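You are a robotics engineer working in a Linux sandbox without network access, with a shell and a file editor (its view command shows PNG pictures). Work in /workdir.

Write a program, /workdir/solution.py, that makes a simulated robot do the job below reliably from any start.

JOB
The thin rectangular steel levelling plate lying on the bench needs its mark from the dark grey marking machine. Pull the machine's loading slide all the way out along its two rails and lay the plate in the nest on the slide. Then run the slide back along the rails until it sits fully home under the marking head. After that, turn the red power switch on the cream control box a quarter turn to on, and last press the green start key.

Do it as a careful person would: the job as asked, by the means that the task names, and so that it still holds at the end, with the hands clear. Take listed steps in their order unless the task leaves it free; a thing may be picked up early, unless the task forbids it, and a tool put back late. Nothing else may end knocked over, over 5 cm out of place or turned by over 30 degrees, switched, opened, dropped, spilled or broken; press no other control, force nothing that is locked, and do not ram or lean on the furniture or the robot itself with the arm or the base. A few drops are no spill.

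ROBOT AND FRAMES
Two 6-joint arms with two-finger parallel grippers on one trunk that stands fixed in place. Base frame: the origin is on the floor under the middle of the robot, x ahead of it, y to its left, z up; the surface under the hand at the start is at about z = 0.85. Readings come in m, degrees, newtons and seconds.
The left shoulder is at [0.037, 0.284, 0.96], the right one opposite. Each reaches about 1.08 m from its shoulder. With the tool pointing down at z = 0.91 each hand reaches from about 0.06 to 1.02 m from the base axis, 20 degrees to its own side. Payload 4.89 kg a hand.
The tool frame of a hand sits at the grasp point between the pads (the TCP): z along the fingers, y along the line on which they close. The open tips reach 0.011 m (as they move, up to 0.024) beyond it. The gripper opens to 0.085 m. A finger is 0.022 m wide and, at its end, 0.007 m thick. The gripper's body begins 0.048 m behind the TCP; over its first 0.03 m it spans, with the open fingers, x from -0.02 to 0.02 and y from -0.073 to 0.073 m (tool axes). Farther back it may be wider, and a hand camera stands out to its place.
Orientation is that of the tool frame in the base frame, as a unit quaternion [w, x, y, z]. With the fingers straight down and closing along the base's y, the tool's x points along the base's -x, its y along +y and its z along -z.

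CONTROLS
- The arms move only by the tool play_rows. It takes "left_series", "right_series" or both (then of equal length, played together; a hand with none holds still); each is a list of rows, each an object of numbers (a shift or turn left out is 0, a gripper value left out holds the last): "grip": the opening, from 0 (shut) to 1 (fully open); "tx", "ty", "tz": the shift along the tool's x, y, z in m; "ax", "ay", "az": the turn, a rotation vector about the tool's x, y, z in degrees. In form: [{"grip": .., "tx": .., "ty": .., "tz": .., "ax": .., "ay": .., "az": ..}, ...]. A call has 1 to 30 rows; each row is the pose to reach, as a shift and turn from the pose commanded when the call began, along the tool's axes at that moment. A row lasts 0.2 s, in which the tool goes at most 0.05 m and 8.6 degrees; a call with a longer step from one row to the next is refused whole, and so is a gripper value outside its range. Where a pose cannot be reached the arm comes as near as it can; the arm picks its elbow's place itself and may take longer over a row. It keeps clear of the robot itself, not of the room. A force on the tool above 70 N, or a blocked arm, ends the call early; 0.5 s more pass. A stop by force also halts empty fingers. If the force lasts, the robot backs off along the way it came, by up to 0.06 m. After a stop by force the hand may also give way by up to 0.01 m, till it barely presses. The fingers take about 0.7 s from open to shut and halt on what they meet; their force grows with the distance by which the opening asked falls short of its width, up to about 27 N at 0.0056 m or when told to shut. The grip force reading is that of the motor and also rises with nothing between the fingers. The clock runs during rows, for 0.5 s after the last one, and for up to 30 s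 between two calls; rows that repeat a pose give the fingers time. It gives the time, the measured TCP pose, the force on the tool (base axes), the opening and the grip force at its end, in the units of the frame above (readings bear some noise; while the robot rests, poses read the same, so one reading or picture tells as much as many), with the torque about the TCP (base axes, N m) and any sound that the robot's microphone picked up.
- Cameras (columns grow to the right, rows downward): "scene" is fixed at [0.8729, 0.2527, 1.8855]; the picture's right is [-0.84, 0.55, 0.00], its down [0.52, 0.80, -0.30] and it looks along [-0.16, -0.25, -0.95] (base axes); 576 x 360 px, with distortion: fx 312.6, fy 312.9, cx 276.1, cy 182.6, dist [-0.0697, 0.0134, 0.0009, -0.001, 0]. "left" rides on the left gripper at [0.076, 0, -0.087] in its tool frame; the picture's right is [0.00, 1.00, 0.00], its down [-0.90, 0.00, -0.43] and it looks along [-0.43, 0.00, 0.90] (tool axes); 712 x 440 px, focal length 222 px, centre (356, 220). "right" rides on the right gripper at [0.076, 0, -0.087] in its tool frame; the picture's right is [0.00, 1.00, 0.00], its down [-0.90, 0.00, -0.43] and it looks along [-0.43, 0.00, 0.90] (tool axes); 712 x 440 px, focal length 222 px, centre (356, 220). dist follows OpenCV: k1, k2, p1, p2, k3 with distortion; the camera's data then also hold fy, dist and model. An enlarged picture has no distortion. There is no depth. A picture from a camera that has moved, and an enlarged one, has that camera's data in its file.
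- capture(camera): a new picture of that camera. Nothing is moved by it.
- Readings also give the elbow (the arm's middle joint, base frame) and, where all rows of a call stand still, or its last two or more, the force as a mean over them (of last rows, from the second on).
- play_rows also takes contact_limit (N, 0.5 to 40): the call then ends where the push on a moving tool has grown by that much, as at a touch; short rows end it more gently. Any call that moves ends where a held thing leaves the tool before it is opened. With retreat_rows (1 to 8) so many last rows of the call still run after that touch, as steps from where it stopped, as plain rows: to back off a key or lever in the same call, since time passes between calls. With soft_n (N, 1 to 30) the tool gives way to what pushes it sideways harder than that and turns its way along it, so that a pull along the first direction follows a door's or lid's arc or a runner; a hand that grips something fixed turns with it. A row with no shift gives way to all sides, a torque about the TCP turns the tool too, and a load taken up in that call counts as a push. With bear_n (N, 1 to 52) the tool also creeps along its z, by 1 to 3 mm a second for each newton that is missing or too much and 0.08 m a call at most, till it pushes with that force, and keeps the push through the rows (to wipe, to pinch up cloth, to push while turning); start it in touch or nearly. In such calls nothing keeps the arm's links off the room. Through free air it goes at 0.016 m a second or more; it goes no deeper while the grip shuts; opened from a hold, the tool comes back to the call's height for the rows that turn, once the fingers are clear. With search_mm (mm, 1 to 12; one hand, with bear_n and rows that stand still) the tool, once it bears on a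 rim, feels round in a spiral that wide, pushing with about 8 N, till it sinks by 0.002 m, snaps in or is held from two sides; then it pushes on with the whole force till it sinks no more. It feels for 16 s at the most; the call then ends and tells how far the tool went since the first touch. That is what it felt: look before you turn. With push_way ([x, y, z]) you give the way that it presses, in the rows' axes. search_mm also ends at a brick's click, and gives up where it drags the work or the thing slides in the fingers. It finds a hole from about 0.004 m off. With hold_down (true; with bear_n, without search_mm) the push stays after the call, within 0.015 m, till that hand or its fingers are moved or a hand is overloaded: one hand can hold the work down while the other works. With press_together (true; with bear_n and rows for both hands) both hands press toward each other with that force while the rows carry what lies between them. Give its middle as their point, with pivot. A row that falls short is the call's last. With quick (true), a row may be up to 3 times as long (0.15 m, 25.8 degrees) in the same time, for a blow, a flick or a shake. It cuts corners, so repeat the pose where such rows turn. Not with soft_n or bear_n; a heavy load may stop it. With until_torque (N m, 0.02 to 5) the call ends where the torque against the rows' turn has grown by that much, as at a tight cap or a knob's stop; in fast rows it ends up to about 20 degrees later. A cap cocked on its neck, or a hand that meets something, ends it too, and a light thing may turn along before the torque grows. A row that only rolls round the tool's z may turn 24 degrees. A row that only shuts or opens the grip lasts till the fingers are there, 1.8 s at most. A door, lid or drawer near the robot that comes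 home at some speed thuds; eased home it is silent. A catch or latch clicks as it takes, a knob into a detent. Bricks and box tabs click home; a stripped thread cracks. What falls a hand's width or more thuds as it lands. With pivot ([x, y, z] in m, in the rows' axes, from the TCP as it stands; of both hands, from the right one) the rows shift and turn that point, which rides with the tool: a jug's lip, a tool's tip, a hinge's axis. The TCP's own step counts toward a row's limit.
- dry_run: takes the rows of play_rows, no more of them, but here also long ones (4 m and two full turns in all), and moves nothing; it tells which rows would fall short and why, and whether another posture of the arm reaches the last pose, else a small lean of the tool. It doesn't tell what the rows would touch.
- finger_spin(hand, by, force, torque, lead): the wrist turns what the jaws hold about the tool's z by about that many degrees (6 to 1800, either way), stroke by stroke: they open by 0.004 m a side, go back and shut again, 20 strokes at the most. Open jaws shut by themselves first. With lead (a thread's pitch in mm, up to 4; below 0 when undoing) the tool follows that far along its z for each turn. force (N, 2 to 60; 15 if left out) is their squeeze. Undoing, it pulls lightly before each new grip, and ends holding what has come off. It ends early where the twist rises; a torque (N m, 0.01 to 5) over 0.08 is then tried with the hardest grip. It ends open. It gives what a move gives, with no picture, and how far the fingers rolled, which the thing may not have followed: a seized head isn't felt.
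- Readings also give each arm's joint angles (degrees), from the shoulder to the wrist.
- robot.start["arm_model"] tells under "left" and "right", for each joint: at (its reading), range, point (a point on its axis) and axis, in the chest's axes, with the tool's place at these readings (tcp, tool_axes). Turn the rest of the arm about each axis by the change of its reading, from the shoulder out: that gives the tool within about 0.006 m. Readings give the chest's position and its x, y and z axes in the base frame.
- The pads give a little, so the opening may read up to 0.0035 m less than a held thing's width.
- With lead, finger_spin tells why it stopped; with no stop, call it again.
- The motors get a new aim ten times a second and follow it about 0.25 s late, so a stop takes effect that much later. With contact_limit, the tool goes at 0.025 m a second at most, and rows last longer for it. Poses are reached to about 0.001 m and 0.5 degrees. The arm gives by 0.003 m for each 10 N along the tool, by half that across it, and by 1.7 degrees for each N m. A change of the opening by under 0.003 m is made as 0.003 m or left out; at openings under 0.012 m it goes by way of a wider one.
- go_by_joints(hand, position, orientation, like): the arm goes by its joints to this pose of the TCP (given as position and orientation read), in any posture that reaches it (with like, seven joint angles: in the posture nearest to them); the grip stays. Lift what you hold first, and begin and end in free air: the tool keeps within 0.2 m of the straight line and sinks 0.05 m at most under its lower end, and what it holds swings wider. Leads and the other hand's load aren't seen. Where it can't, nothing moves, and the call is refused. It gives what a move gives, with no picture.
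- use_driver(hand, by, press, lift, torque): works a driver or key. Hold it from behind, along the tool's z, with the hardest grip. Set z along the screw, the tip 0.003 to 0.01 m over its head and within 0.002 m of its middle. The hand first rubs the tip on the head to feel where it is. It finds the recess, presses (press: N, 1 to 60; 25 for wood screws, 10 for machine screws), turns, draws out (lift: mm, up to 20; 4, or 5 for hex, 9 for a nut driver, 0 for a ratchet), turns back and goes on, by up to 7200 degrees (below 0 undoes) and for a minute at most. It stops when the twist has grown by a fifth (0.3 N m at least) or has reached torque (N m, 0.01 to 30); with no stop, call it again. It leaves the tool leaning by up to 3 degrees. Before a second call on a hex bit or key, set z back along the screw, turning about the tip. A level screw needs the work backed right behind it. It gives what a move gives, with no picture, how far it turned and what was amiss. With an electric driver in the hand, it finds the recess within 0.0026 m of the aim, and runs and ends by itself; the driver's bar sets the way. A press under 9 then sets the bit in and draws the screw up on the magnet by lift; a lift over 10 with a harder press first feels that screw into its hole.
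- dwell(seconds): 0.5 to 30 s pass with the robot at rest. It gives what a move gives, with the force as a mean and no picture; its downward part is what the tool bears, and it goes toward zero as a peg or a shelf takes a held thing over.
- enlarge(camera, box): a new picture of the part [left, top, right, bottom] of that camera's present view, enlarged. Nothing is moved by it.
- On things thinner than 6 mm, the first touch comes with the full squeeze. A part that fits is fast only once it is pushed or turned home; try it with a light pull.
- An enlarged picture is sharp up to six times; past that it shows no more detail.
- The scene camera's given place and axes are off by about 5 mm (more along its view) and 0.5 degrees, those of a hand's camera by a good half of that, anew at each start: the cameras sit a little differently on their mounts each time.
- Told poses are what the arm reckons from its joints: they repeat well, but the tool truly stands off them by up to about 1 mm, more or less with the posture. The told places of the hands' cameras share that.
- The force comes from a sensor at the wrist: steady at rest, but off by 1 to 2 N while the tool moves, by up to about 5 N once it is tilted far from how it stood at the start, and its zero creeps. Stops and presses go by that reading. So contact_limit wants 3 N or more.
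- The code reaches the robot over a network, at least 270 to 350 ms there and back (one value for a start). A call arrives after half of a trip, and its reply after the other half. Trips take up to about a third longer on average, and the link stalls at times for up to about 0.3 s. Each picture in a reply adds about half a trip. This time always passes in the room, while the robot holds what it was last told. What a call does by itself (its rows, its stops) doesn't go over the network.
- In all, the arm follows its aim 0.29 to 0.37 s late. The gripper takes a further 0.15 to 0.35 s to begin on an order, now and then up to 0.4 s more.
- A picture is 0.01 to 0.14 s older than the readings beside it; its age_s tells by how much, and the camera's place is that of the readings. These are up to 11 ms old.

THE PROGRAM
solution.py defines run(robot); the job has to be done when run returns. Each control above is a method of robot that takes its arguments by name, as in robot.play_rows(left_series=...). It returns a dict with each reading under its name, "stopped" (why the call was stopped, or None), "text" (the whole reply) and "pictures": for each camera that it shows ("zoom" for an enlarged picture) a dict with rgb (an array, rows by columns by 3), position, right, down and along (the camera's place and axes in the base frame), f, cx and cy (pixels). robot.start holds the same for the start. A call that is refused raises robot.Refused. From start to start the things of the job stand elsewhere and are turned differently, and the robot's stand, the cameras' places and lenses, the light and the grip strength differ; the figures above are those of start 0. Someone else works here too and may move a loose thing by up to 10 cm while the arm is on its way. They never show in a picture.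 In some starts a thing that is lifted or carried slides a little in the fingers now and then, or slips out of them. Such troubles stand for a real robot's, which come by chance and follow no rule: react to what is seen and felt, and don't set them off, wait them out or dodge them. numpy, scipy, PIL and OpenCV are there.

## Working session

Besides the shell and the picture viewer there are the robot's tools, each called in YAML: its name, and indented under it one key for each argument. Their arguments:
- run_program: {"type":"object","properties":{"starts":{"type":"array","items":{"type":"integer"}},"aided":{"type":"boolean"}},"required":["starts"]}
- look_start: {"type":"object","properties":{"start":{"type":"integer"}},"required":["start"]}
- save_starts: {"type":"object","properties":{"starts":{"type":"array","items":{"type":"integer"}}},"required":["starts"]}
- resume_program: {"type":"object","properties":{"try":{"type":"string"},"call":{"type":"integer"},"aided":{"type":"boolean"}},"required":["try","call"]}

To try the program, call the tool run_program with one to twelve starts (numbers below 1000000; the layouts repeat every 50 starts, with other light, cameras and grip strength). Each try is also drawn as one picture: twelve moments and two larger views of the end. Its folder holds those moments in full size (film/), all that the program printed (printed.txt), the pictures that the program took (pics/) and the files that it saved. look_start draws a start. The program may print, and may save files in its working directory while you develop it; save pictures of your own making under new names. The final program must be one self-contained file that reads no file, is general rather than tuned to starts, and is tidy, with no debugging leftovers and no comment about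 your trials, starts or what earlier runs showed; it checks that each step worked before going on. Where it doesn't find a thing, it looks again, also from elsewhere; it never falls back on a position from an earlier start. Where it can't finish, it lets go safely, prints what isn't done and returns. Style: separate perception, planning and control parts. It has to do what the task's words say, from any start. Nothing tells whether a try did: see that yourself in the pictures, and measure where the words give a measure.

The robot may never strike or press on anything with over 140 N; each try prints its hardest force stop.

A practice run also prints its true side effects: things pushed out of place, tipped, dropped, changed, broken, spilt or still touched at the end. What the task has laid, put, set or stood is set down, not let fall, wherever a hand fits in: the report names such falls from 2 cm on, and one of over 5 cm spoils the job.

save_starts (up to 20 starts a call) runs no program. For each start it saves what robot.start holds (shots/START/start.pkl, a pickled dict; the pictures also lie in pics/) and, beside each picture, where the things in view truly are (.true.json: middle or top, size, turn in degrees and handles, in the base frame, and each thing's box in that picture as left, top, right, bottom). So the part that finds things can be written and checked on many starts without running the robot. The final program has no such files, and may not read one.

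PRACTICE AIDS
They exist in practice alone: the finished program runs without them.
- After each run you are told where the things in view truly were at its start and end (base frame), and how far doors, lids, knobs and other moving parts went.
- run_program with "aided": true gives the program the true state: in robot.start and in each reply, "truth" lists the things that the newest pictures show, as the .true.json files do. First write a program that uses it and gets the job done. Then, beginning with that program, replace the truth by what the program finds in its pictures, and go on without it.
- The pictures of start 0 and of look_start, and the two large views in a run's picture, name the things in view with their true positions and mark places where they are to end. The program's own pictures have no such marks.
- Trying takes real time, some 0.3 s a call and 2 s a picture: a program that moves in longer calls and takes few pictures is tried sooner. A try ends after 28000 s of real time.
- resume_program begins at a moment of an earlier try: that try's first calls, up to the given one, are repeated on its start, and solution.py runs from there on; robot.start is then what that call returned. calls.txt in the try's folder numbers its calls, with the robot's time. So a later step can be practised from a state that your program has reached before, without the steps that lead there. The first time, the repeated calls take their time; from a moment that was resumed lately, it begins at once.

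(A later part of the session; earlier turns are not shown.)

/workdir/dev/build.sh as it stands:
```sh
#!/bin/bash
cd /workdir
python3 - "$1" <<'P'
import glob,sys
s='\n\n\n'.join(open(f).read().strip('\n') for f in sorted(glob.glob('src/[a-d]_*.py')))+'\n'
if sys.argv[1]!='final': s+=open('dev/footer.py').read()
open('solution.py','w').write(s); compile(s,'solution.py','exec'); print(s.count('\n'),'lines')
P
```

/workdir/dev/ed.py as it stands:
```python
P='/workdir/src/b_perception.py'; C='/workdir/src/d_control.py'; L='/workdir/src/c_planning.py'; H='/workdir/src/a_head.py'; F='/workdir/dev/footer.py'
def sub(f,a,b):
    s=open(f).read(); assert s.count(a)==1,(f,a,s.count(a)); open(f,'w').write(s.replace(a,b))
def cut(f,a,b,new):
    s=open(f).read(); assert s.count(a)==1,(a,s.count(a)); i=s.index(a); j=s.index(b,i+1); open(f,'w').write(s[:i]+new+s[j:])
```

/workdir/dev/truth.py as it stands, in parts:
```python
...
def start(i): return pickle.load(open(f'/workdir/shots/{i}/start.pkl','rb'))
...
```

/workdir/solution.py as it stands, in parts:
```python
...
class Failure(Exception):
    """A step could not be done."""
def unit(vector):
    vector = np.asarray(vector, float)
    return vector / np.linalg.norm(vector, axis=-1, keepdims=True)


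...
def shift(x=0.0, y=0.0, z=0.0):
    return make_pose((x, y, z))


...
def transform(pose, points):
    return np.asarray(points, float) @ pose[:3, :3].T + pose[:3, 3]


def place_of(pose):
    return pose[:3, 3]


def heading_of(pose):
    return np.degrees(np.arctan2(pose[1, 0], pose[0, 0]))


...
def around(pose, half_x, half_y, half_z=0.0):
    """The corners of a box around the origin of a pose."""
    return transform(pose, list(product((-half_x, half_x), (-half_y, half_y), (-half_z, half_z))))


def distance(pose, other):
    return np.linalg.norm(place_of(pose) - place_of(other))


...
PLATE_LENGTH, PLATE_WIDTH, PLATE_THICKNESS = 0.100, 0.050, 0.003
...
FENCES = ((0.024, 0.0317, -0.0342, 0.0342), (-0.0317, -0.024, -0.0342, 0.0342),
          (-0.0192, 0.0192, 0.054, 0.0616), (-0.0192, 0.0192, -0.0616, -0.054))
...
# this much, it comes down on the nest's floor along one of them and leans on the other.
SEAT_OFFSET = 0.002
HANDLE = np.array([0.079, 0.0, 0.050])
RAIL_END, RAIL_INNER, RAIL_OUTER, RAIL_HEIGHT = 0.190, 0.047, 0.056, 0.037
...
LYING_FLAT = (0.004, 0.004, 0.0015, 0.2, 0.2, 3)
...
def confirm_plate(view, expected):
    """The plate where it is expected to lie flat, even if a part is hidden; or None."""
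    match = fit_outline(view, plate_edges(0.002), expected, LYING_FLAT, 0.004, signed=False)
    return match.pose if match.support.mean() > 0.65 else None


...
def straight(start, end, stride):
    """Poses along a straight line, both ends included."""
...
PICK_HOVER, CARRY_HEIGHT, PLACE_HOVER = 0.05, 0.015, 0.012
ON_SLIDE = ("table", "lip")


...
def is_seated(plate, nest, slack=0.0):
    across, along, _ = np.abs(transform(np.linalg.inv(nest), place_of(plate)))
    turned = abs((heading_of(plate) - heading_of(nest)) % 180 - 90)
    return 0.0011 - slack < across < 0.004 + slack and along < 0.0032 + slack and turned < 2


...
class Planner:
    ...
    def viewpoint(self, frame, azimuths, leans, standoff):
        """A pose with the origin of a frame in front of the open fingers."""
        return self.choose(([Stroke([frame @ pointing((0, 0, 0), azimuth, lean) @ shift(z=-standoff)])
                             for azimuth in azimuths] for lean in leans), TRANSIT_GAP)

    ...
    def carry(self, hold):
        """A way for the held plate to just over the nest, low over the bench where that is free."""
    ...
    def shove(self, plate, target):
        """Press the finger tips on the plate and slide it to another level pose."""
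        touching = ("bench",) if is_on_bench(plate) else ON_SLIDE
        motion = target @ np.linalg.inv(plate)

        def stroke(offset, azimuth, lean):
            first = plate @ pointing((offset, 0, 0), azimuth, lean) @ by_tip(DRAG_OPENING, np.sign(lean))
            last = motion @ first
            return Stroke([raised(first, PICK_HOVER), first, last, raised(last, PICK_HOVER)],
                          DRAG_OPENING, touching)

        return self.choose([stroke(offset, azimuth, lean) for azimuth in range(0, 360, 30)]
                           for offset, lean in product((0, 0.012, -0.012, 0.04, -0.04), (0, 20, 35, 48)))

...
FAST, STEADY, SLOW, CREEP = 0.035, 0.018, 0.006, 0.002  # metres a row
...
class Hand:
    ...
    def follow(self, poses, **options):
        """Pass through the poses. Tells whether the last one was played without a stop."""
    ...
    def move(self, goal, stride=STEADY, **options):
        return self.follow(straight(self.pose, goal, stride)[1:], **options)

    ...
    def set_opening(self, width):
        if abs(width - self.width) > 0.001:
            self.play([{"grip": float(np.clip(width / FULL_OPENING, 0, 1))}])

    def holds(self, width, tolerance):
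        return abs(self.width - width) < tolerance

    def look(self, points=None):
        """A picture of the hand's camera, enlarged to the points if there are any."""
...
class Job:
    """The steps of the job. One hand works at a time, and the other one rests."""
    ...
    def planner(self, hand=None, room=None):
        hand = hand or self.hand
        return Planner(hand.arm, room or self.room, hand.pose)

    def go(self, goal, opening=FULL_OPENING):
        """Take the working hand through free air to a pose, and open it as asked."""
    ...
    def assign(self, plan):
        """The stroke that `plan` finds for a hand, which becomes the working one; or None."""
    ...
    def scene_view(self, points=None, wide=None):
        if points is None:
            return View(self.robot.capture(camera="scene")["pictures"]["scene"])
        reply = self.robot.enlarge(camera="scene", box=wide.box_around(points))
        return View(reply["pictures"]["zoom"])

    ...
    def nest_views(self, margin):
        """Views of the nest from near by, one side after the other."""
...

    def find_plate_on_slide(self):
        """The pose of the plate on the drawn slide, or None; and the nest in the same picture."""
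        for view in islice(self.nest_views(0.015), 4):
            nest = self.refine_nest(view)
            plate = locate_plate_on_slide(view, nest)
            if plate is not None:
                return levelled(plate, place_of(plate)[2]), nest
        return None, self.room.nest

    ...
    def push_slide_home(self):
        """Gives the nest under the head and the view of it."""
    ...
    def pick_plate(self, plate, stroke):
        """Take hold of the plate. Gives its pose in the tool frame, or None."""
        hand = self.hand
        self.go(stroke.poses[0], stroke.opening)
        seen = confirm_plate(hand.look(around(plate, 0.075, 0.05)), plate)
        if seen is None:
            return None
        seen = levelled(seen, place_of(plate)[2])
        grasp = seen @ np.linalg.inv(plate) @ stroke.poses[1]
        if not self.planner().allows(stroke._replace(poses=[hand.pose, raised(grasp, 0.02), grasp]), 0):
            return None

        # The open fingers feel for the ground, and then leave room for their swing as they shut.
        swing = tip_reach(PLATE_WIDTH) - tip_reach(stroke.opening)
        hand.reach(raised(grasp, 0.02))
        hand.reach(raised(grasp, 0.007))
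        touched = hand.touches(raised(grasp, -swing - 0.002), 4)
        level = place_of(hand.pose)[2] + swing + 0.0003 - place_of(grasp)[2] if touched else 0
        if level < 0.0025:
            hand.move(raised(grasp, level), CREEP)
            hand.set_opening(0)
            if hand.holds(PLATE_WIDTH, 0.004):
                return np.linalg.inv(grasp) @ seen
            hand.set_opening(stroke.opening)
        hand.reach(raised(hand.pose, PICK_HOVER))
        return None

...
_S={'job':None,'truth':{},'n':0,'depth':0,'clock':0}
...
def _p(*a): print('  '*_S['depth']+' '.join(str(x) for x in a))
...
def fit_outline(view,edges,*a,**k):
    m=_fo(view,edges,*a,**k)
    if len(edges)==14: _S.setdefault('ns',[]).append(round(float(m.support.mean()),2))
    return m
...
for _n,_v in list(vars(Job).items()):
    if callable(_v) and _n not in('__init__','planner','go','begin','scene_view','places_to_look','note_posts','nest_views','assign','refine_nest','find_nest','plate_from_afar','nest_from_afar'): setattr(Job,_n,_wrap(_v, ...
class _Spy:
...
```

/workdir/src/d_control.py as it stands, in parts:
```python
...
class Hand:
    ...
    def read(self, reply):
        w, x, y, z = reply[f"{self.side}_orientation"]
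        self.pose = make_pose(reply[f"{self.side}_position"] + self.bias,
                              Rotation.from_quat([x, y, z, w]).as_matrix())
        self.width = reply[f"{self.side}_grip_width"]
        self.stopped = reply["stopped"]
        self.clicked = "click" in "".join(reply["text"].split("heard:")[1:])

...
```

```bash
cd /workdir; cat > dev/p14.py <<'E'
import re,glob,sys,numpy as np
num=r'-?\d+\.?\d*'
def vals(l):
    l=l.split('->')[1] if '->' in l else l
    m=re.search(r'\[([^\]]*)\]\[([^\]]*)\]',l)
    return None if not m else np.array([float(x) for x in (m.group(1)+' '+m.group(2)).split()])
for f in sorted(sum([glob.glob(f'/workdir/runs/{p}_start*/trace.txt') for p in sys.argv[1:]],[])):
    L=open(f).read().split('\n'); hand=None; ev=[]
    i0=[i for i,l in enumerate(L) if '>lay_plate' in l]
    if not i0: continue
    i0=i0[-1]
    def hand_before(i):
        while not re.match(r'\s*\[\d+\] [\d.]+ [lr] ',L[i]): i-=1
        return vals(L[i].split('r ',1)[1].split('}')[-1])
    ib=max(i for i in range(i0) if 'locate_nest ->' in L[i] and vals(L[i]) is not None)
    ih=min(i for i in range(i0,len(L)) if 'locate_nest ->' in L[i])
    ia=min(i for i in range(ih+1,len(L)) if 'locate_nest ->' in L[i])
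    ip=min(i for i in range(ia,len(L)) if 'locate_plate_on_slide ->' in L[i])
    ihp=min(i for i in range(i0,len(L)) if 'locate_held_plate ->' in L[i])
    isd=min(i for i in range(i0,len(L)) if '>set_down' in L[i])
    b,h,a,p,hp=[vals(L[i]) for i in (ib,ih,ia,ip,ihp)]
    hb,hh,ha,hs=hand_before(ib),hand_before(ih),hand_before(ia),hand_before(isd+2)
    g=lambda v:'%5.1f %5.1f %5.1f'%(v[0],v[1],v[3]) if v is not None else 'None'
    print(f.split('/')[-2][:11].ljust(11),'yaws %4.0f %4.0f %4.0f'%(hb[3],hh[3],ha[3]),'| before-after',g(b-a),'| held-after',g(h-a if h is not None else None),'| plate-nest',g(p-a if p is not None else None), '| pred x %.1f'%(hp[0]-hh[0]+hs[0]-a[0]))
E
python3 dev/p14.py 011 012 015
```

```text
012_start1  yaws  -90  -90  -90 | before-after  -0.1   0.1  -0.1 | held-after   0.1   0.3  -0.1 | plate-nest   2.4  -0.9  89.7 | pred x 2.3
012_start10 yaws  -90   90   90 | before-after   0.9   2.8   0.0 | held-after   0.0   0.0  -0.1 | plate-nest   2.3  -0.1  90.0 | pred x 2.2
012_start11 yaws   90   90   90 | before-after   0.1   0.0   0.0 | held-after   0.3   0.1   0.0 | plate-nest   2.1  -0.2  89.9 | pred x 2.3
012_start4  yaws   90   90   90 | before-after  -0.1  -0.2   0.0 | held-after  -0.1  -0.3  -0.1 | plate-nest   2.4   0.3  90.1 | pred x 2.2
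012_start6  yaws   -0  -90  -90 | before-after   0.0   0.9   0.1 | held-after   0.2  -0.1   0.1 | plate-nest   2.0  -0.6  90.3 | pred x 2.3
012_start7  yaws  -90  -90  -90 | before-after   0.0   0.1   0.0 | held-after   0.1  -0.1   0.1 | plate-nest   2.2  -0.8  89.9 | pred x 2.0
012_start8  yaws  -90   90  -90 | before-after  -0.1  -0.2  -0.1 | held-after   0.3   2.3  -0.1 | plate-nest   2.1  -1.1  90.3 | pred x 2.1
012_start9  yaws   90   90   90 | before-after   0.0   0.1   0.0 | held-after  -0.2   0.5   0.1 | plate-nest   2.3   0.3  90.1 | pred x 1.3
015_start12 yaws  -90   90   90 | before-after  -0.7   0.9   0.0 | held-after   0.0   0.0  -0.1 | plate-nest   2.3  -0.2  90.0 | pred x 2.1
015_start13 yaws  -90  -90  -90 | before-after  -0.2  -0.1  -0.0 | held-after  -0.2  -0.4   0.0 | plate-nest   2.2  -1.0  89.9 | pred x 1.8
015_start15 yaws  -90  -90  -90 | before-after  -0.1   0.0   0.0 | held-after  -0.1   0.3   0.0 | plate-nest   2.0  -0.8  90.1 | pred x 1.9
015_start16 yaws  -90  -90  -90 | before-after  -0.1   0.0   0.0 | held-after  -0.5  -0.2   0.1 | plate-nest   1.9   0.3  89.8 | pred x 1.7
015_start18 yaws  -90  -90  -90 | before-after   0.0  -0.1   0.0 | held-after   0.2   0.0   0.1 | plate-nest   1.5  -0.9  89.8 | pred x 2.1
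015_start19 yaws  -90  -90  -90 | before-after  -0.1  -0.1   0.0 | held-after   0.1   0.2  -0.1 | plate-nest   2.2  -0.1  89.8 | pred x 1.9
015_start20 yaws  -90   90   90 | before-after   0.4  -0.6  -0.1 | held-after   0.1   0.4  -0.2 | plate-nest   1.8   1.1  89.6 | pred x 1.8
015_start21 yaws  -90   90   90 | before-after   1.2   1.7   0.1 | held-after  -0.7   0.0  -0.8 | plate-nest   0.7   0.2  89.2 | pred x 1.1
015_start22 yaws  -90  -90  -90 | before-after   0.0   0.0  -0.1 | held-after   0.0  -0.3  -0.1 | plate-nest   2.6  -0.4  90.2 | pred x 2.5
015_start23 yaws  -90  -90  -90 | before-after   0.2   0.2  -0.1 | held-after   0.5  -0.1   0.0 | plate-nest   2.1   0.1  89.8 | pred x 2.2
015_start5  yaws  -90   90   90 | before-after   0.1   0.1  -0.1 | held-after   0.2  -0.2  -0.2 | plate-nest   1.8   0.5  89.6 | pred x 1.9
```

```bash
cd /workdir/dev; python3 - <<'E'
from ed import *
sub(H,'SEAT_OFFSET = 0.002\n','SEAT_OFFSET = 0.0025\n')
sub(L,'''    across, along, _ = np.abs(transform(np.linalg.inv(nest), place_of(plate)))
    turned = abs((heading_of(plate) - heading_of(nest)) % 180 - 90)
    return 0.0011 - slack < across < 0.004 + slack and along < 0.0032 + slack and turned < 2
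''','''    """Whether one long side of the plate is clear of its fence and both ends are clear of theirs."""
    across, along, _ = np.abs(transform(np.linalg.inv(nest), place_of(plate)))
    turned = abs((heading_of(plate) - heading_of(nest)) % 180 - 90)
    least = 0.0013 + FENCES[0][3] * np.radians(turned)
    return least - slack < across < 0.004 + slack and along < 0.0032 + slack and turned < 2
''')
sub(L,'''        motion = target @ np.linalg.inv(plate)

''','''        overshoot = FINGER_PLAY * unit(place_of(target) - place_of(plate))
        motion = shift(*overshoot) @ target @ np.linalg.inv(plate)

''')
sub(L,'''ON_SLIDE = ("table", "lip")
''','''FINGER_PLAY = 0.001  # how far the finger tips go before the plate under them follows
ON_SLIDE = ("table", "lip")
''')
sub(C,'''            if hand.holds(PLATE_WIDTH, 0.004):
                return np.linalg.inv(grasp) @ seen
''','''            if hand.holds(PLATE_WIDTH, 0.004) and self.confirm(seen) is not None:
                return np.linalg.inv(grasp) @ seen
''')
sub(C,'''        seen = confirm_plate(hand.look(around(plate, 0.075, 0.05)), plate)
''','''        seen = self.confirm(plate)
''')
sub(C,'''    def find_plate_on_slide(self):
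''','''    def confirm(self, plate):
        """The plate as the working hand sees it now, if it still lies there; else None."""
        return confirm_plate(self.hand.look(around(plate, 0.075, 0.05)), plate)

    def find_plate_on_slide(self):
''')
sub(F,"""    if len(edges)==14:""","""    if len(edges)==4 and a[1] is LYING_FLAT: _p('  confirm support',np.round(m.support,2).tolist())
    if len(edges)==14:""")
sub(F,"'plate_from_afar',","'plate_from_afar','confirm',")
E
cat > /workdir/dev/inject.py <<'E'


# ---- dev: let the plate fall once at a chosen place on the way in
_carry=Job.carry_plate
def _carry_drop(self,hold):
    if _S.get('dropped'): return _carry(self,hold)
    _S['dropped']=True
    u=(abs(self.robot.start['left_position'][0])*9973.1+abs(self.robot.start['right_position'][1])*7919.3)%1
    y0=DROP[0]+u*(DROP[1]-DROP[0])
    hand,way=self.hand,self.planner().carry(hold)
    path=np.concatenate([straight(*pair,STEADY)[1:] for pair in pairwise(way[:-1])])
    a,b=way[-2],way[-1]; d=distance(a,b)
    stop=shift(*(place_of(a)-place_of(b))*y0/d)@b
    hand.move(way[0]); hand.follow(path); hand.move(stop)
    _p('DROP at',y0); hand.set_opening(0.06); hand.set_opening(0)
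    self.scene_view()
    return False
Job.carry_plate=_carry_drop
E
cd /workdir; dev/build.sh; (echo "DROP=(0.068,0.118)"; cat dev/inject.py; cat <<'E'
def _stop(self,*a):
    for v in islice(self.nest_views(0.015),2): pass
    spot=shift(*place_of(self.plate)[:2],0.853)
    st=self.assign(lambda p:p.viewpoint(spot,range(0,360,30),(0,15,30,45),0.18)); self.go(st.poses[0]); self.hand.look()
    self.push_slide_home()
    st=self.assign(lambda p:p.viewpoint(spot,range(0,360,30),(0,15,30,45),0.18)); self.go(st.poses[0]); self.hand.look()
    print('The '+'\nThe '.join(l.strip()[:150] for l in __import__('sys').stdout.getvalue().split('DROP')[1].split('\n') if 'TRUE' in l or l.startswith(' at')))
    raise Failure('experiment over')
_tp=Job.transfer_plate
def _tp2(self,plate):
    r=_tp(self,plate)
    if _S.get('dropped'): _stop(self)
    return r
Job.transfer_plate=_tp2
E
) >> solution.py; python3 -m py_compile solution.py
```

```text
1567 lines
```

run_program:
  starts: [24,25,26,27,28,29]
  aided: true

```text
start 24: the program ran to its end; ended at 136 s after 64 calls; force stops 0; side effects: floor shim was dropped, not set down; one hundred by fifty millimetre levelling plate was let fall 5 cm into its place; picture: runs/016_start24/film.png
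truly, at the start (base frame, m): dot-peen marker loading slide middle [0.906, -0.029, 0.894], slid to 0.0 (shut 0.0, open 0.17); one hundred by fifty millimetre levelling plate middle [0.794, 0.301, 0.851], turned 64.0 degrees; dot-peen marker marking nest top [0.912, -0.035, 0.9], turned -135.0 degrees; dot-peen marker power switch middle [0.719, -0.111, 0.916], turned to 0.0 degrees (shut 0.0, open 90.0); dot-peen marker start key middle [0.624, -0.214, 0.92], slid to -0.0 (shut 0.0, open 0.005); dot-peen marker text dial middle [0.669, -0.16, 0.916], turned to -0.0 degrees (shut 0.0, open 90.0); mushroomed electrode middle [0.936, 0.521, 0.88], turned -135.0 degrees; dot-peen marker stylus middle [0.912, -0.035, 1.046], slid to 0.0 (shut 0.0, open 0.047)
truly, at the end (base frame, m): dot-peen marker loading slide middle [0.906, -0.029, 0.894], slid to -0.0 (shut 0.0, open 0.17); one hundred by fifty millimetre levelling plate middle [0.903, 0.198, 0.851], turned 44.0 degrees; dot-peen marker marking nest top [0.912, -0.035, 0.9], turned -135.0 degrees; dot-peen marker power switch middle [0.719, -0.111, 0.916], turned to 0.0 degrees (shut 0.0, open 90.0); dot-peen marker start key middle [0.624, -0.214, 0.92], slid to -0.0 (shut 0.0, open 0.005)
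truly, parts that move: dot-peen marker loading slide slides from 0 (shut) to 170 (open) mm: 0 at the start, 0 to 170 on the way, -0 at the end; dot-peen marker power switch turns from 0 (shut) to 90 (open) degrees: 0 at the start, 0 to 0 on the way, 0 at the end; dot-peen marker start key slides from 0 (shut) to 5 (open) mm: -0 at the start, -0 to -0 on the way, -0 at the end; dot-peen marker text dial turns from 0 (shut) to 90 (open) degrees: -0 at the start, -0 to -0 on the way, -0 at the end; dot-peen marker stylus slides from 0 (shut) to 47 (open) mm: 0 at the start, 0 to 0 on the way, 0 at the end; caps drawer slides from 0 (shut) to 464 (open) mm: 0 at the start, 0 to 0 on the way, 0 at the end; bushes drawer slides from 0 (shut) to 464 (open) mm: 0 at the start, 0 to 0 on the way, 0 at the end
calibrate find_plate pull_slide_out pick_plate push_slide_home
The at 0.11658949999998003
The [40] capture scene TRUE plate [0.903, 0.198, 0.851] yaw 44.0 tilt 0 slide 0.17
The [44] enlarge left TRUE plate [0.903, 0.198, 0.851] yaw 44.0 tilt 0 slide 0.17
The [45] capture left TRUE plate [0.903, 0.198, 0.851] yaw 44.0 tilt 0 slide 0.17
The [47] capture left TRUE plate [0.903, 0.198, 0.851] yaw 44.0 tilt 0 slide 0.17
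The [59] enlarge left TRUE plate [0.903, 0.198, 0.851] yaw 44.0 tilt 0 slide -0.0
The [61] capture left TRUE plate [0.903, 0.198, 0.851] yaw 44.0 tilt 0 slide -0.0
Stopped, because experiment over.
Not done: pull the slide out and lay the plate in the nest; run the slide home; turn the power switch on; press the start key; draw the hands back

start 25: the program ran to its end; ended at 134 s after 64 calls; force stops 0; side effects: floor shim was dropped, not set down; one hundred by fifty millimetre levelling plate was let fall 6 cm into its place; picture: runs/016_start25/film.png
truly, at the start (base frame, m): dot-peen marker loading slide middle [0.871, -0.065, 0.894], slid to 0.0 (shut 0.0, open 0.17); one hundred by fifty millimetre levelling plate middle [0.788, 0.263, 0.851], turned 79.0 degrees; dot-peen marker marking nest top [0.877, -0.071, 0.9], turned -135.0 degrees; dot-peen marker power switch middle [0.684, -0.146, 0.916], turned to 0.0 degrees (shut 0.0, open 90.0); dot-peen marker start key middle [0.589, -0.25, 0.92], slid to -0.0 (shut 0.0, open 0.005); dot-peen marker text dial middle [0.634, -0.196, 0.916], turned to -0.0 degrees (shut 0.0, open 90.0); dot-peen marker stylus middle [0.877, -0.071, 1.046], slid to 0.0 (shut 0.0, open 0.047)
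truly, at the end (base frame, m): dot-peen marker loading slide middle [0.871, -0.065, 0.894], slid to 0.0 (shut 0.0, open 0.17); one hundred by fifty millimetre levelling plate middle [0.84, 0.144, 0.851], turned 33.0 degrees; dot-peen marker marking nest top [0.877, -0.071, 0.9], turned -135.0 degrees; dot-peen marker power switch middle [0.684, -0.146, 0.916], turned to 0.0 degrees (shut 0.0, open 90.0); dot-peen marker start key middle [0.589, -0.25, 0.92], slid to -0.0 (shut 0.0, open 0.005); dot-peen marker text dial middle [0.634, -0.196, 0.916], turned to -0.0 degrees (shut 0.0, open 90.0)
truly, parts that move: dot-peen marker loading slide slides from 0 (shut) to 170 (open) mm: 0 at the start, 0 to 170 on the way, 0 at the end; dot-peen marker power switch turns from 0 (shut) to 90 (open) degrees: 0 at the start, 0 to 0 on the way, 0 at the end; dot-peen marker start key slides from 0 (shut) to 5 (open) mm: -0 at the start, -0 to -0 on the way, -0 at the end; dot-peen marker text dial turns from 0 (shut) to 90 (open) degrees: -0 at the start, -0 to -0 on the way, -0 at the end; dot-peen marker stylus slides from 0 (shut) to 47 (open) mm: 0 at the start, 0 to 0 on the way, 0 at the end; caps drawer slides from 0 (shut) to 464 (open) mm: 0 at the start, 0 to 0 on the way, 0 at the end; bushes drawer slides from 0 (shut) to 464 (open) mm: 0 at the start, 0 to 0 on the way, 0 at the end
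calibrate find_plate pull_slide_out pick_plate push_slide_home
The at 0.09463700000002791
The [40] capture scene TRUE plate [0.84, 0.144, 0.851] yaw 33.0 tilt 0 slide 0.17
The [44] enlarge left TRUE plate [0.84, 0.144, 0.851] yaw 33.0 tilt 0 slide 0.17
The [45] capture left TRUE plate [0.84, 0.144, 0.851] yaw 33.0 tilt 0 slide 0.17
The [47] capture left TRUE plate [0.84, 0.144, 0.851] yaw 33.0 tilt 0 slide 0.17
The [59] enlarge left TRUE plate [0.84, 0.144, 0.851] yaw 33.0 tilt 0 slide 0.0
The [61] capture left TRUE plate [0.84, 0.144, 0.851] yaw 33.0 tilt 0 slide 0.0
Stopped, because experiment over.
Not done: pull the slide out and lay the plate in the nest; run the slide home; turn the power switch on; press the start key; draw the hands back

start 26: the program ran to its end; ended at 162 s after 85 calls; force stops 0; side effects: none; picture: runs/016_start26/film.png
truly, at the start (base frame, m): dot-peen marker loading slide middle [0.871, 0.006, 0.894], slid to 0.0 (shut 0.0, open 0.17); one hundred by fifty millimetre levelling plate middle [0.801, 0.445, 0.851], turned 7.0 degrees; dot-peen marker marking nest top [0.877, 0.0, 0.9], turned -135.0 degrees; dot-peen marker power switch middle [0.684, -0.076, 0.916], turned to 0.0 degrees (shut 0.0, open 90.0); dot-peen marker start key middle [0.589, -0.179, 0.92], slid to -0.0 (shut 0.0, open 0.005); dot-peen marker text dial middle [0.634, -0.125, 0.916], turned to -0.0 degrees (shut 0.0, open 90.0); dot-peen marker stylus middle [0.877, 0.0, 1.046], slid to 0.0 (shut 0.0, open 0.047)
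truly, at the end (base frame, m): dot-peen marker loading slide middle [0.871, 0.006, 0.894], slid to -0.0 (shut 0.0, open 0.17); one hundred by fifty millimetre levelling plate middle [0.841, 0.207, 0.851], turned 54.0 degrees; dot-peen marker marking nest top [0.877, 0.0, 0.9], turned -135.0 degrees; dot-peen marker power switch middle [0.684, -0.076, 0.916], turned to 0.0 degrees (shut 0.0, open 90.0); dot-peen marker start key middle [0.589, -0.179, 0.92], slid to -0.0 (shut 0.0, open 0.005)
truly, parts that move: dot-peen marker loading slide slides from 0 (shut) to 170 (open) mm: 0 at the start, 0 to 170 on the way, -0 at the end; dot-peen marker power switch turns from 0 (shut) to 90 (open) degrees: 0 at the start, 0 to 0 on the way, 0 at the end; dot-peen marker start key slides from 0 (shut) to 5 (open) mm: -0 at the start, -0 to -0 on the way, -0 at the end; dot-peen marker text dial turns from 0 (shut) to 90 (open) degrees: -0 at the start, -0 to -0 on the way, -0 at the end; dot-peen marker stylus slides from 0 (shut) to 47 (open) mm: 0 at the start, 0 to 0 on the way, 0 at the end; caps drawer slides from 0 (shut) to 464 (open) mm: 0 at the start, 0 to 0 on the way, 0 at the end; bushes drawer slides from 0 (shut) to 464 (open) mm: 0 at the start, 0 to 0 on the way, 0 at the end; tip dresser dressing head slides from 0 (shut) to 112 (open) mm: -0 at the start, -0 to -0 on the way, -0 at the end
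calibrate find_plate pull_slide_out pick_plate find_plate pick_plate push_slide_home
The at 0.07497700000000623
The [61] capture scene TRUE plate [0.825, 0.21, 0.877] yaw 45.0 tilt 30 slide 0.17
The [65] enlarge left TRUE plate [0.825, 0.21, 0.877] yaw 45.0 tilt 30 slide 0.17
The [66] capture left TRUE plate [0.825, 0.21, 0.877] yaw 45.0 tilt 30 slide 0.17
The [68] capture left TRUE plate [0.825, 0.21, 0.877] yaw 45.0 tilt 30 slide 0.17
The [80] enlarge left TRUE plate [0.841, 0.207, 0.851] yaw 54.0 tilt 0 slide -0.0
The [82] capture left TRUE plate [0.841, 0.207, 0.851] yaw 54.0 tilt 0 slide -0.0
Stopped, because experiment over.
Not done: pull the slide out and lay the plate in the nest; run the slide home; turn the power switch on; press the start key; draw the hands back

start 27: the program ran to its end; ended at 133 s after 65 calls; force stops 0; side effects: floor shim was dropped, not set down; one hundred by fifty millimetre levelling plate was let fall 5 cm into its place; picture: runs/016_start27/film.png
truly, at the start (base frame, m): dot-peen marker loading slide middle [0.835, -0.029, 0.894], slid to 0.0 (shut 0.0, open 0.17); one hundred by fifty millimetre levelling plate middle [0.743, 0.284, 0.851], turned -169.0 degrees; dot-peen marker marking nest top [0.841, -0.035, 0.9], turned -135.0 degrees; dot-peen marker power switch middle [0.648, -0.111, 0.916], turned to 0.0 degrees (shut 0.0, open 90.0); dot-peen marker start key middle [0.554, -0.214, 0.92], slid to -0.0 (shut 0.0, open 0.005); dot-peen marker text dial middle [0.599, -0.16, 0.916], turned to -0.0 degrees (shut 0.0, open 90.0)
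truly, at the end (base frame, m): dot-peen marker loading slide middle [0.835, -0.029, 0.894], slid to 0.0 (shut 0.0, open 0.17); one hundred by fifty millimetre levelling plate middle [0.799, 0.177, 0.851], turned -131.0 degrees; dot-peen marker marking nest top [0.841, -0.035, 0.9], turned -135.0 degrees; dot-peen marker power switch middle [0.648, -0.111, 0.916], turned to 0.0 degrees (shut 0.0, open 90.0); dot-peen marker start key middle [0.554, -0.214, 0.92], slid to -0.0 (shut 0.0, open 0.005); dot-peen marker text dial middle [0.599, -0.16, 0.916], turned to -0.0 degrees (shut 0.0, open 90.0)
truly, parts that move: dot-peen marker loading slide slides from 0 (shut) to 170 (open) mm: 0 at the start, 0 to 170 on the way, 0 at the end; dot-peen marker power switch turns from 0 (shut) to 90 (open) degrees: 0 at the start, 0 to 0 on the way, 0 at the end; dot-peen marker start key slides from 0 (shut) to 5 (open) mm: -0 at the start, -0 to -0 on the way, -0 at the end; dot-peen marker text dial turns from 0 (shut) to 90 (open) degrees: -0 at the start, -0 to -0 on the way, -0 at the end; caps drawer slides from 0 (shut) to 464 (open) mm: 0 at the start, 0 to 0 on the way, 0 at the end; dot-peen marker stylus slides from 0 (shut) to 47 (open) mm: 0 at the start, 0 to 0 on the way, 0 at the end; bushes drawer slides from 0 (shut) to 464 (open) mm: 0 at the start, 0 to 0 on the way, 0 at the end; tip dresser dressing head slides from 0 (shut) to 112 (open) mm: -0 at the start, -0 to -0 on the way, -0 at the end
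calibrate find_plate pull_slide_out pick_plate push_slide_home
The at 0.10647299999997631
The [41] capture scene TRUE plate [0.799, 0.177, 0.851] yaw -131.0 tilt 0 slide 0.17
The [45] enlarge left TRUE plate [0.799, 0.177, 0.851] yaw -131.0 tilt 0 slide 0.17
The [46] capture left TRUE plate [0.799, 0.177, 0.851] yaw -131.0 tilt 0 slide 0.17
The [48] capture left TRUE plate [0.799, 0.177, 0.851] yaw -131.0 tilt 0 slide 0.17
The [60] enlarge left TRUE plate [0.799, 0.177, 0.851] yaw -131.0 tilt 0 slide 0.0
The [62] capture left TRUE plate [0.799, 0.177, 0.851] yaw -131.0 tilt 0 slide 0.0
Stopped, because experiment over.
Not done: pull the slide out and lay the plate in the nest; run the slide home; turn the power switch on; press the start key; draw the hands back

start 28: the program ran to its end; ended at 167 s after 82 calls; force stops 0; side effects: none; picture: runs/016_start28/film.png
truly, at the start (base frame, m): dot-peen marker loading slide middle [0.871, -0.065, 0.894], slid to 0.0 (shut 0.0, open 0.17); one hundred by fifty millimetre levelling plate middle [0.663, 0.064, 0.851], turned -32.0 degrees; dot-peen marker marking nest top [0.877, -0.071, 0.9], turned -135.0 degrees; dot-peen marker power switch middle [0.684, -0.146, 0.916], turned to 0.0 degrees (shut 0.0, open 90.0); dot-peen marker start key middle [0.589, -0.25, 0.92], slid to -0.0 (shut 0.0, open 0.005); dot-peen marker text dial middle [0.634, -0.196, 0.916], turned to -0.0 degrees (shut 0.0, open 90.0); dot-peen marker stylus middle [0.877, -0.071, 1.046], slid to 0.0 (shut 0.0, open 0.047)
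truly, at the end (base frame, m): dot-peen marker loading slide middle [0.871, -0.065, 0.894], slid to 0.0 (shut 0.0, open 0.17); one hundred by fifty millimetre levelling plate middle [0.676, -0.037, 0.851], turned 48.0 degrees; dot-peen marker marking nest top [0.877, -0.071, 0.9], turned -135.0 degrees; dot-peen marker power switch middle [0.684, -0.146, 0.916], turned to 0.0 degrees (shut 0.0, open 90.0); dot-peen marker start key middle [0.589, -0.25, 0.92], slid to -0.0 (shut 0.0, open 0.005); dot-peen marker text dial middle [0.634, -0.196, 0.916], turned to -0.0 degrees (shut 0.0, open 90.0)
truly, parts that move: dot-peen marker loading slide slides from 0 (shut) to 170 (open) mm: 0 at the start, 0 to 170 on the way, 0 at the end; dot-peen marker power switch turns from 0 (shut) to 90 (open) degrees: 0 at the start, 0 to 0 on the way, 0 at the end; dot-peen marker start key slides from 0 (shut) to 5 (open) mm: -0 at the start, -0 to -0 on the way, -0 at the end; dot-peen marker text dial turns from 0 (shut) to 90 (open) degrees: -0 at the start, -0 to -0 on the way, -0 at the end; dot-peen marker stylus slides from 0 (shut) to 47 (open) mm: 0 at the start, 0 to 0 on the way, 0 at the end; caps drawer slides from 0 (shut) to 464 (open) mm: 0 at the start, 0 to 0 on the way, 0 at the end; bushes drawer slides from 0 (shut) to 464 (open) mm: 0 at the start, 0 to 0 on the way, 0 at the end
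calibrate find_plate slide_plate find_plate pull_slide_out pick_plate push_slide_home
The at 0.07885499999999229
The [58] capture scene TRUE plate [0.676, -0.023, 0.879] yaw 61.0 tilt 30 slide 0.17
The [62] enlarge left TRUE plate [0.676, -0.023, 0.879] yaw 61.0 tilt 30 slide 0.17
The [63] capture left TRUE plate [0.676, -0.023, 0.879] yaw 61.0 tilt 30 slide 0.17
The [65] capture left TRUE plate [0.676, -0.023, 0.879] yaw 61.0 tilt 30 slide 0.17
The [77] enlarge left TRUE plate [0.676, -0.037, 0.851] yaw 48.0 tilt 0 slide 0.0
The [79] capture left TRUE plate [0.676, -0.037, 0.851] yaw 48.0 tilt 0 slide 0.0
Stopped, because experiment over.
Not done: pull the slide out and lay the plate in the nest; run the slide home; turn the power switch on; press the start key; draw the hands back

start 29: the program ran to its end; ended at 129 s after 64 calls; force stops 0; side effects: none; picture: runs/016_start29/film.png
truly, at the start (base frame, m): dot-peen marker loading slide middle [0.906, -0.1, 0.894], slid to 0.0 (shut 0.0, open 0.17); one hundred by fifty millimetre levelling plate middle [0.877, 0.137, 0.851], turned 4.0 degrees; dot-peen marker marking nest top [0.912, -0.106, 0.9], turned -135.0 degrees; dot-peen marker power switch middle [0.719, -0.182, 0.916], turned to 0.0 degrees (shut 0.0, open 90.0); dot-peen marker start key middle [0.624, -0.285, 0.92], slid to -0.0 (shut 0.0, open 0.005); dot-peen marker text dial middle [0.669, -0.231, 0.916], turned to -0.0 degrees (shut 0.0, open 90.0); mushroomed electrode middle [0.866, 0.258, 0.88], turned -135.0 degrees; dot-peen marker stylus middle [0.912, -0.106, 1.046], slid to 0.0 (shut 0.0, open 0.047)
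truly, at the end (base frame, m): dot-peen marker loading slide middle [0.906, -0.1, 0.894], slid to 0.0 (shut 0.0, open 0.17); one hundred by fifty millimetre levelling plate middle [0.878, 0.099, 0.851], turned 43.0 degrees; dot-peen marker marking nest top [0.912, -0.106, 0.9], turned -135.0 degrees; dot-peen marker power switch middle [0.719, -0.182, 0.916], turned to 0.0 degrees (shut 0.0, open 90.0); dot-peen marker start key middle [0.624, -0.285, 0.92], slid to -0.0 (shut 0.0, open 0.005); dot-peen marker text dial middle [0.669, -0.231, 0.916], turned to -0.0 degrees (shut 0.0, open 90.0)
truly, parts that move: dot-peen marker loading slide slides from 0 (shut) to 170 (open) mm: 0 at the start, 0 to 170 on the way, 0 at the end; dot-peen marker power switch turns from 0 (shut) to 90 (open) degrees: 0 at the start, 0 to 0 on the way, 0 at the end; dot-peen marker start key slides from 0 (shut) to 5 (open) mm: -0 at the start, -0 to -0 on the way, -0 at the end; dot-peen marker text dial turns from 0 (shut) to 90 (open) degrees: -0 at the start, -0 to -0 on the way, -0 at the end; dot-peen marker stylus slides from 0 (shut) to 47 (open) mm: 0 at the start, 0 to 0 on the way, 0 at the end; caps drawer slides from 0 (shut) to 464 (open) mm: 0 at the start, 0 to 0 on the way, 0 at the end; bushes drawer slides from 0 (shut) to 464 (open) mm: 0 at the start, 0 to 0 on the way, 0 at the end; tip dresser dressing head slides from 0 (shut) to 112 (open) mm: -0 at the start, -0 to -0 on the way, -0 at the end
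calibrate find_plate pull_slide_out pick_plate push_slide_home
The at 0.08631750000001193
The [40] capture scene TRUE plate [0.864, 0.093, 0.878] yaw 45.0 tilt 32 slide 0.17
The [44] enlarge left TRUE plate [0.864, 0.093, 0.878] yaw 45.0 tilt 32 slide 0.17
The [45] capture left TRUE plate [0.864, 0.093, 0.878] yaw 45.0 tilt 32 slide 0.17
The [47] capture left TRUE plate [0.864, 0.093, 0.878] yaw 45.0 tilt 32 slide 0.17
The [59] enlarge left TRUE plate [0.878, 0.099, 0.851] yaw 43.0 tilt 0 slide 0.0
The [61] capture left TRUE plate [0.878, 0.099, 0.851] yaw 43.0 tilt 0 slide 0.0
Stopped, because experiment over.
Not done: pull the slide out and lay the plate in the nest; run the slide home; turn the power switch on; press the start key; draw the hands back
```

```bash
cd /workdir; grep -h "confirm support" runs/016_start*/trace.txt | tr -s ' ' | tr '\n' ';'; echo; dev/build.sh; (echo "DROP=(0.062,0.080)"; cat dev/inject.py) >> solution.py; python3 -m py_compile solution.py
```

```text
 confirm support [1.0, 1.0, 1.0, 1.0]; confirm support [1.0, 1.0, 1.0, 1.0]; confirm support [1.0, 1.0, 1.0, 1.0]; confirm support [1.0, 1.0, 1.0, 1.0]; confirm support [1.0, 1.0, 1.0, 1.0]; confirm support [1.0, 1.0, 1.0, 1.0]; confirm support [0.9, 1.0, 1.0, 0.84]; confirm support [1.0, 1.0, 1.0, 1.0]; confirm support [1.0, 1.0, 1.0, 1.0]; confirm support [1.0, 1.0, 1.0, 1.0]; confirm support [1.0, 0.98, 1.0, 1.0]; confirm support [1.0, 1.0, 1.0, 1.0]; confirm support [1.0, 1.0, 0.84, 1.0];
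1567 lines
```

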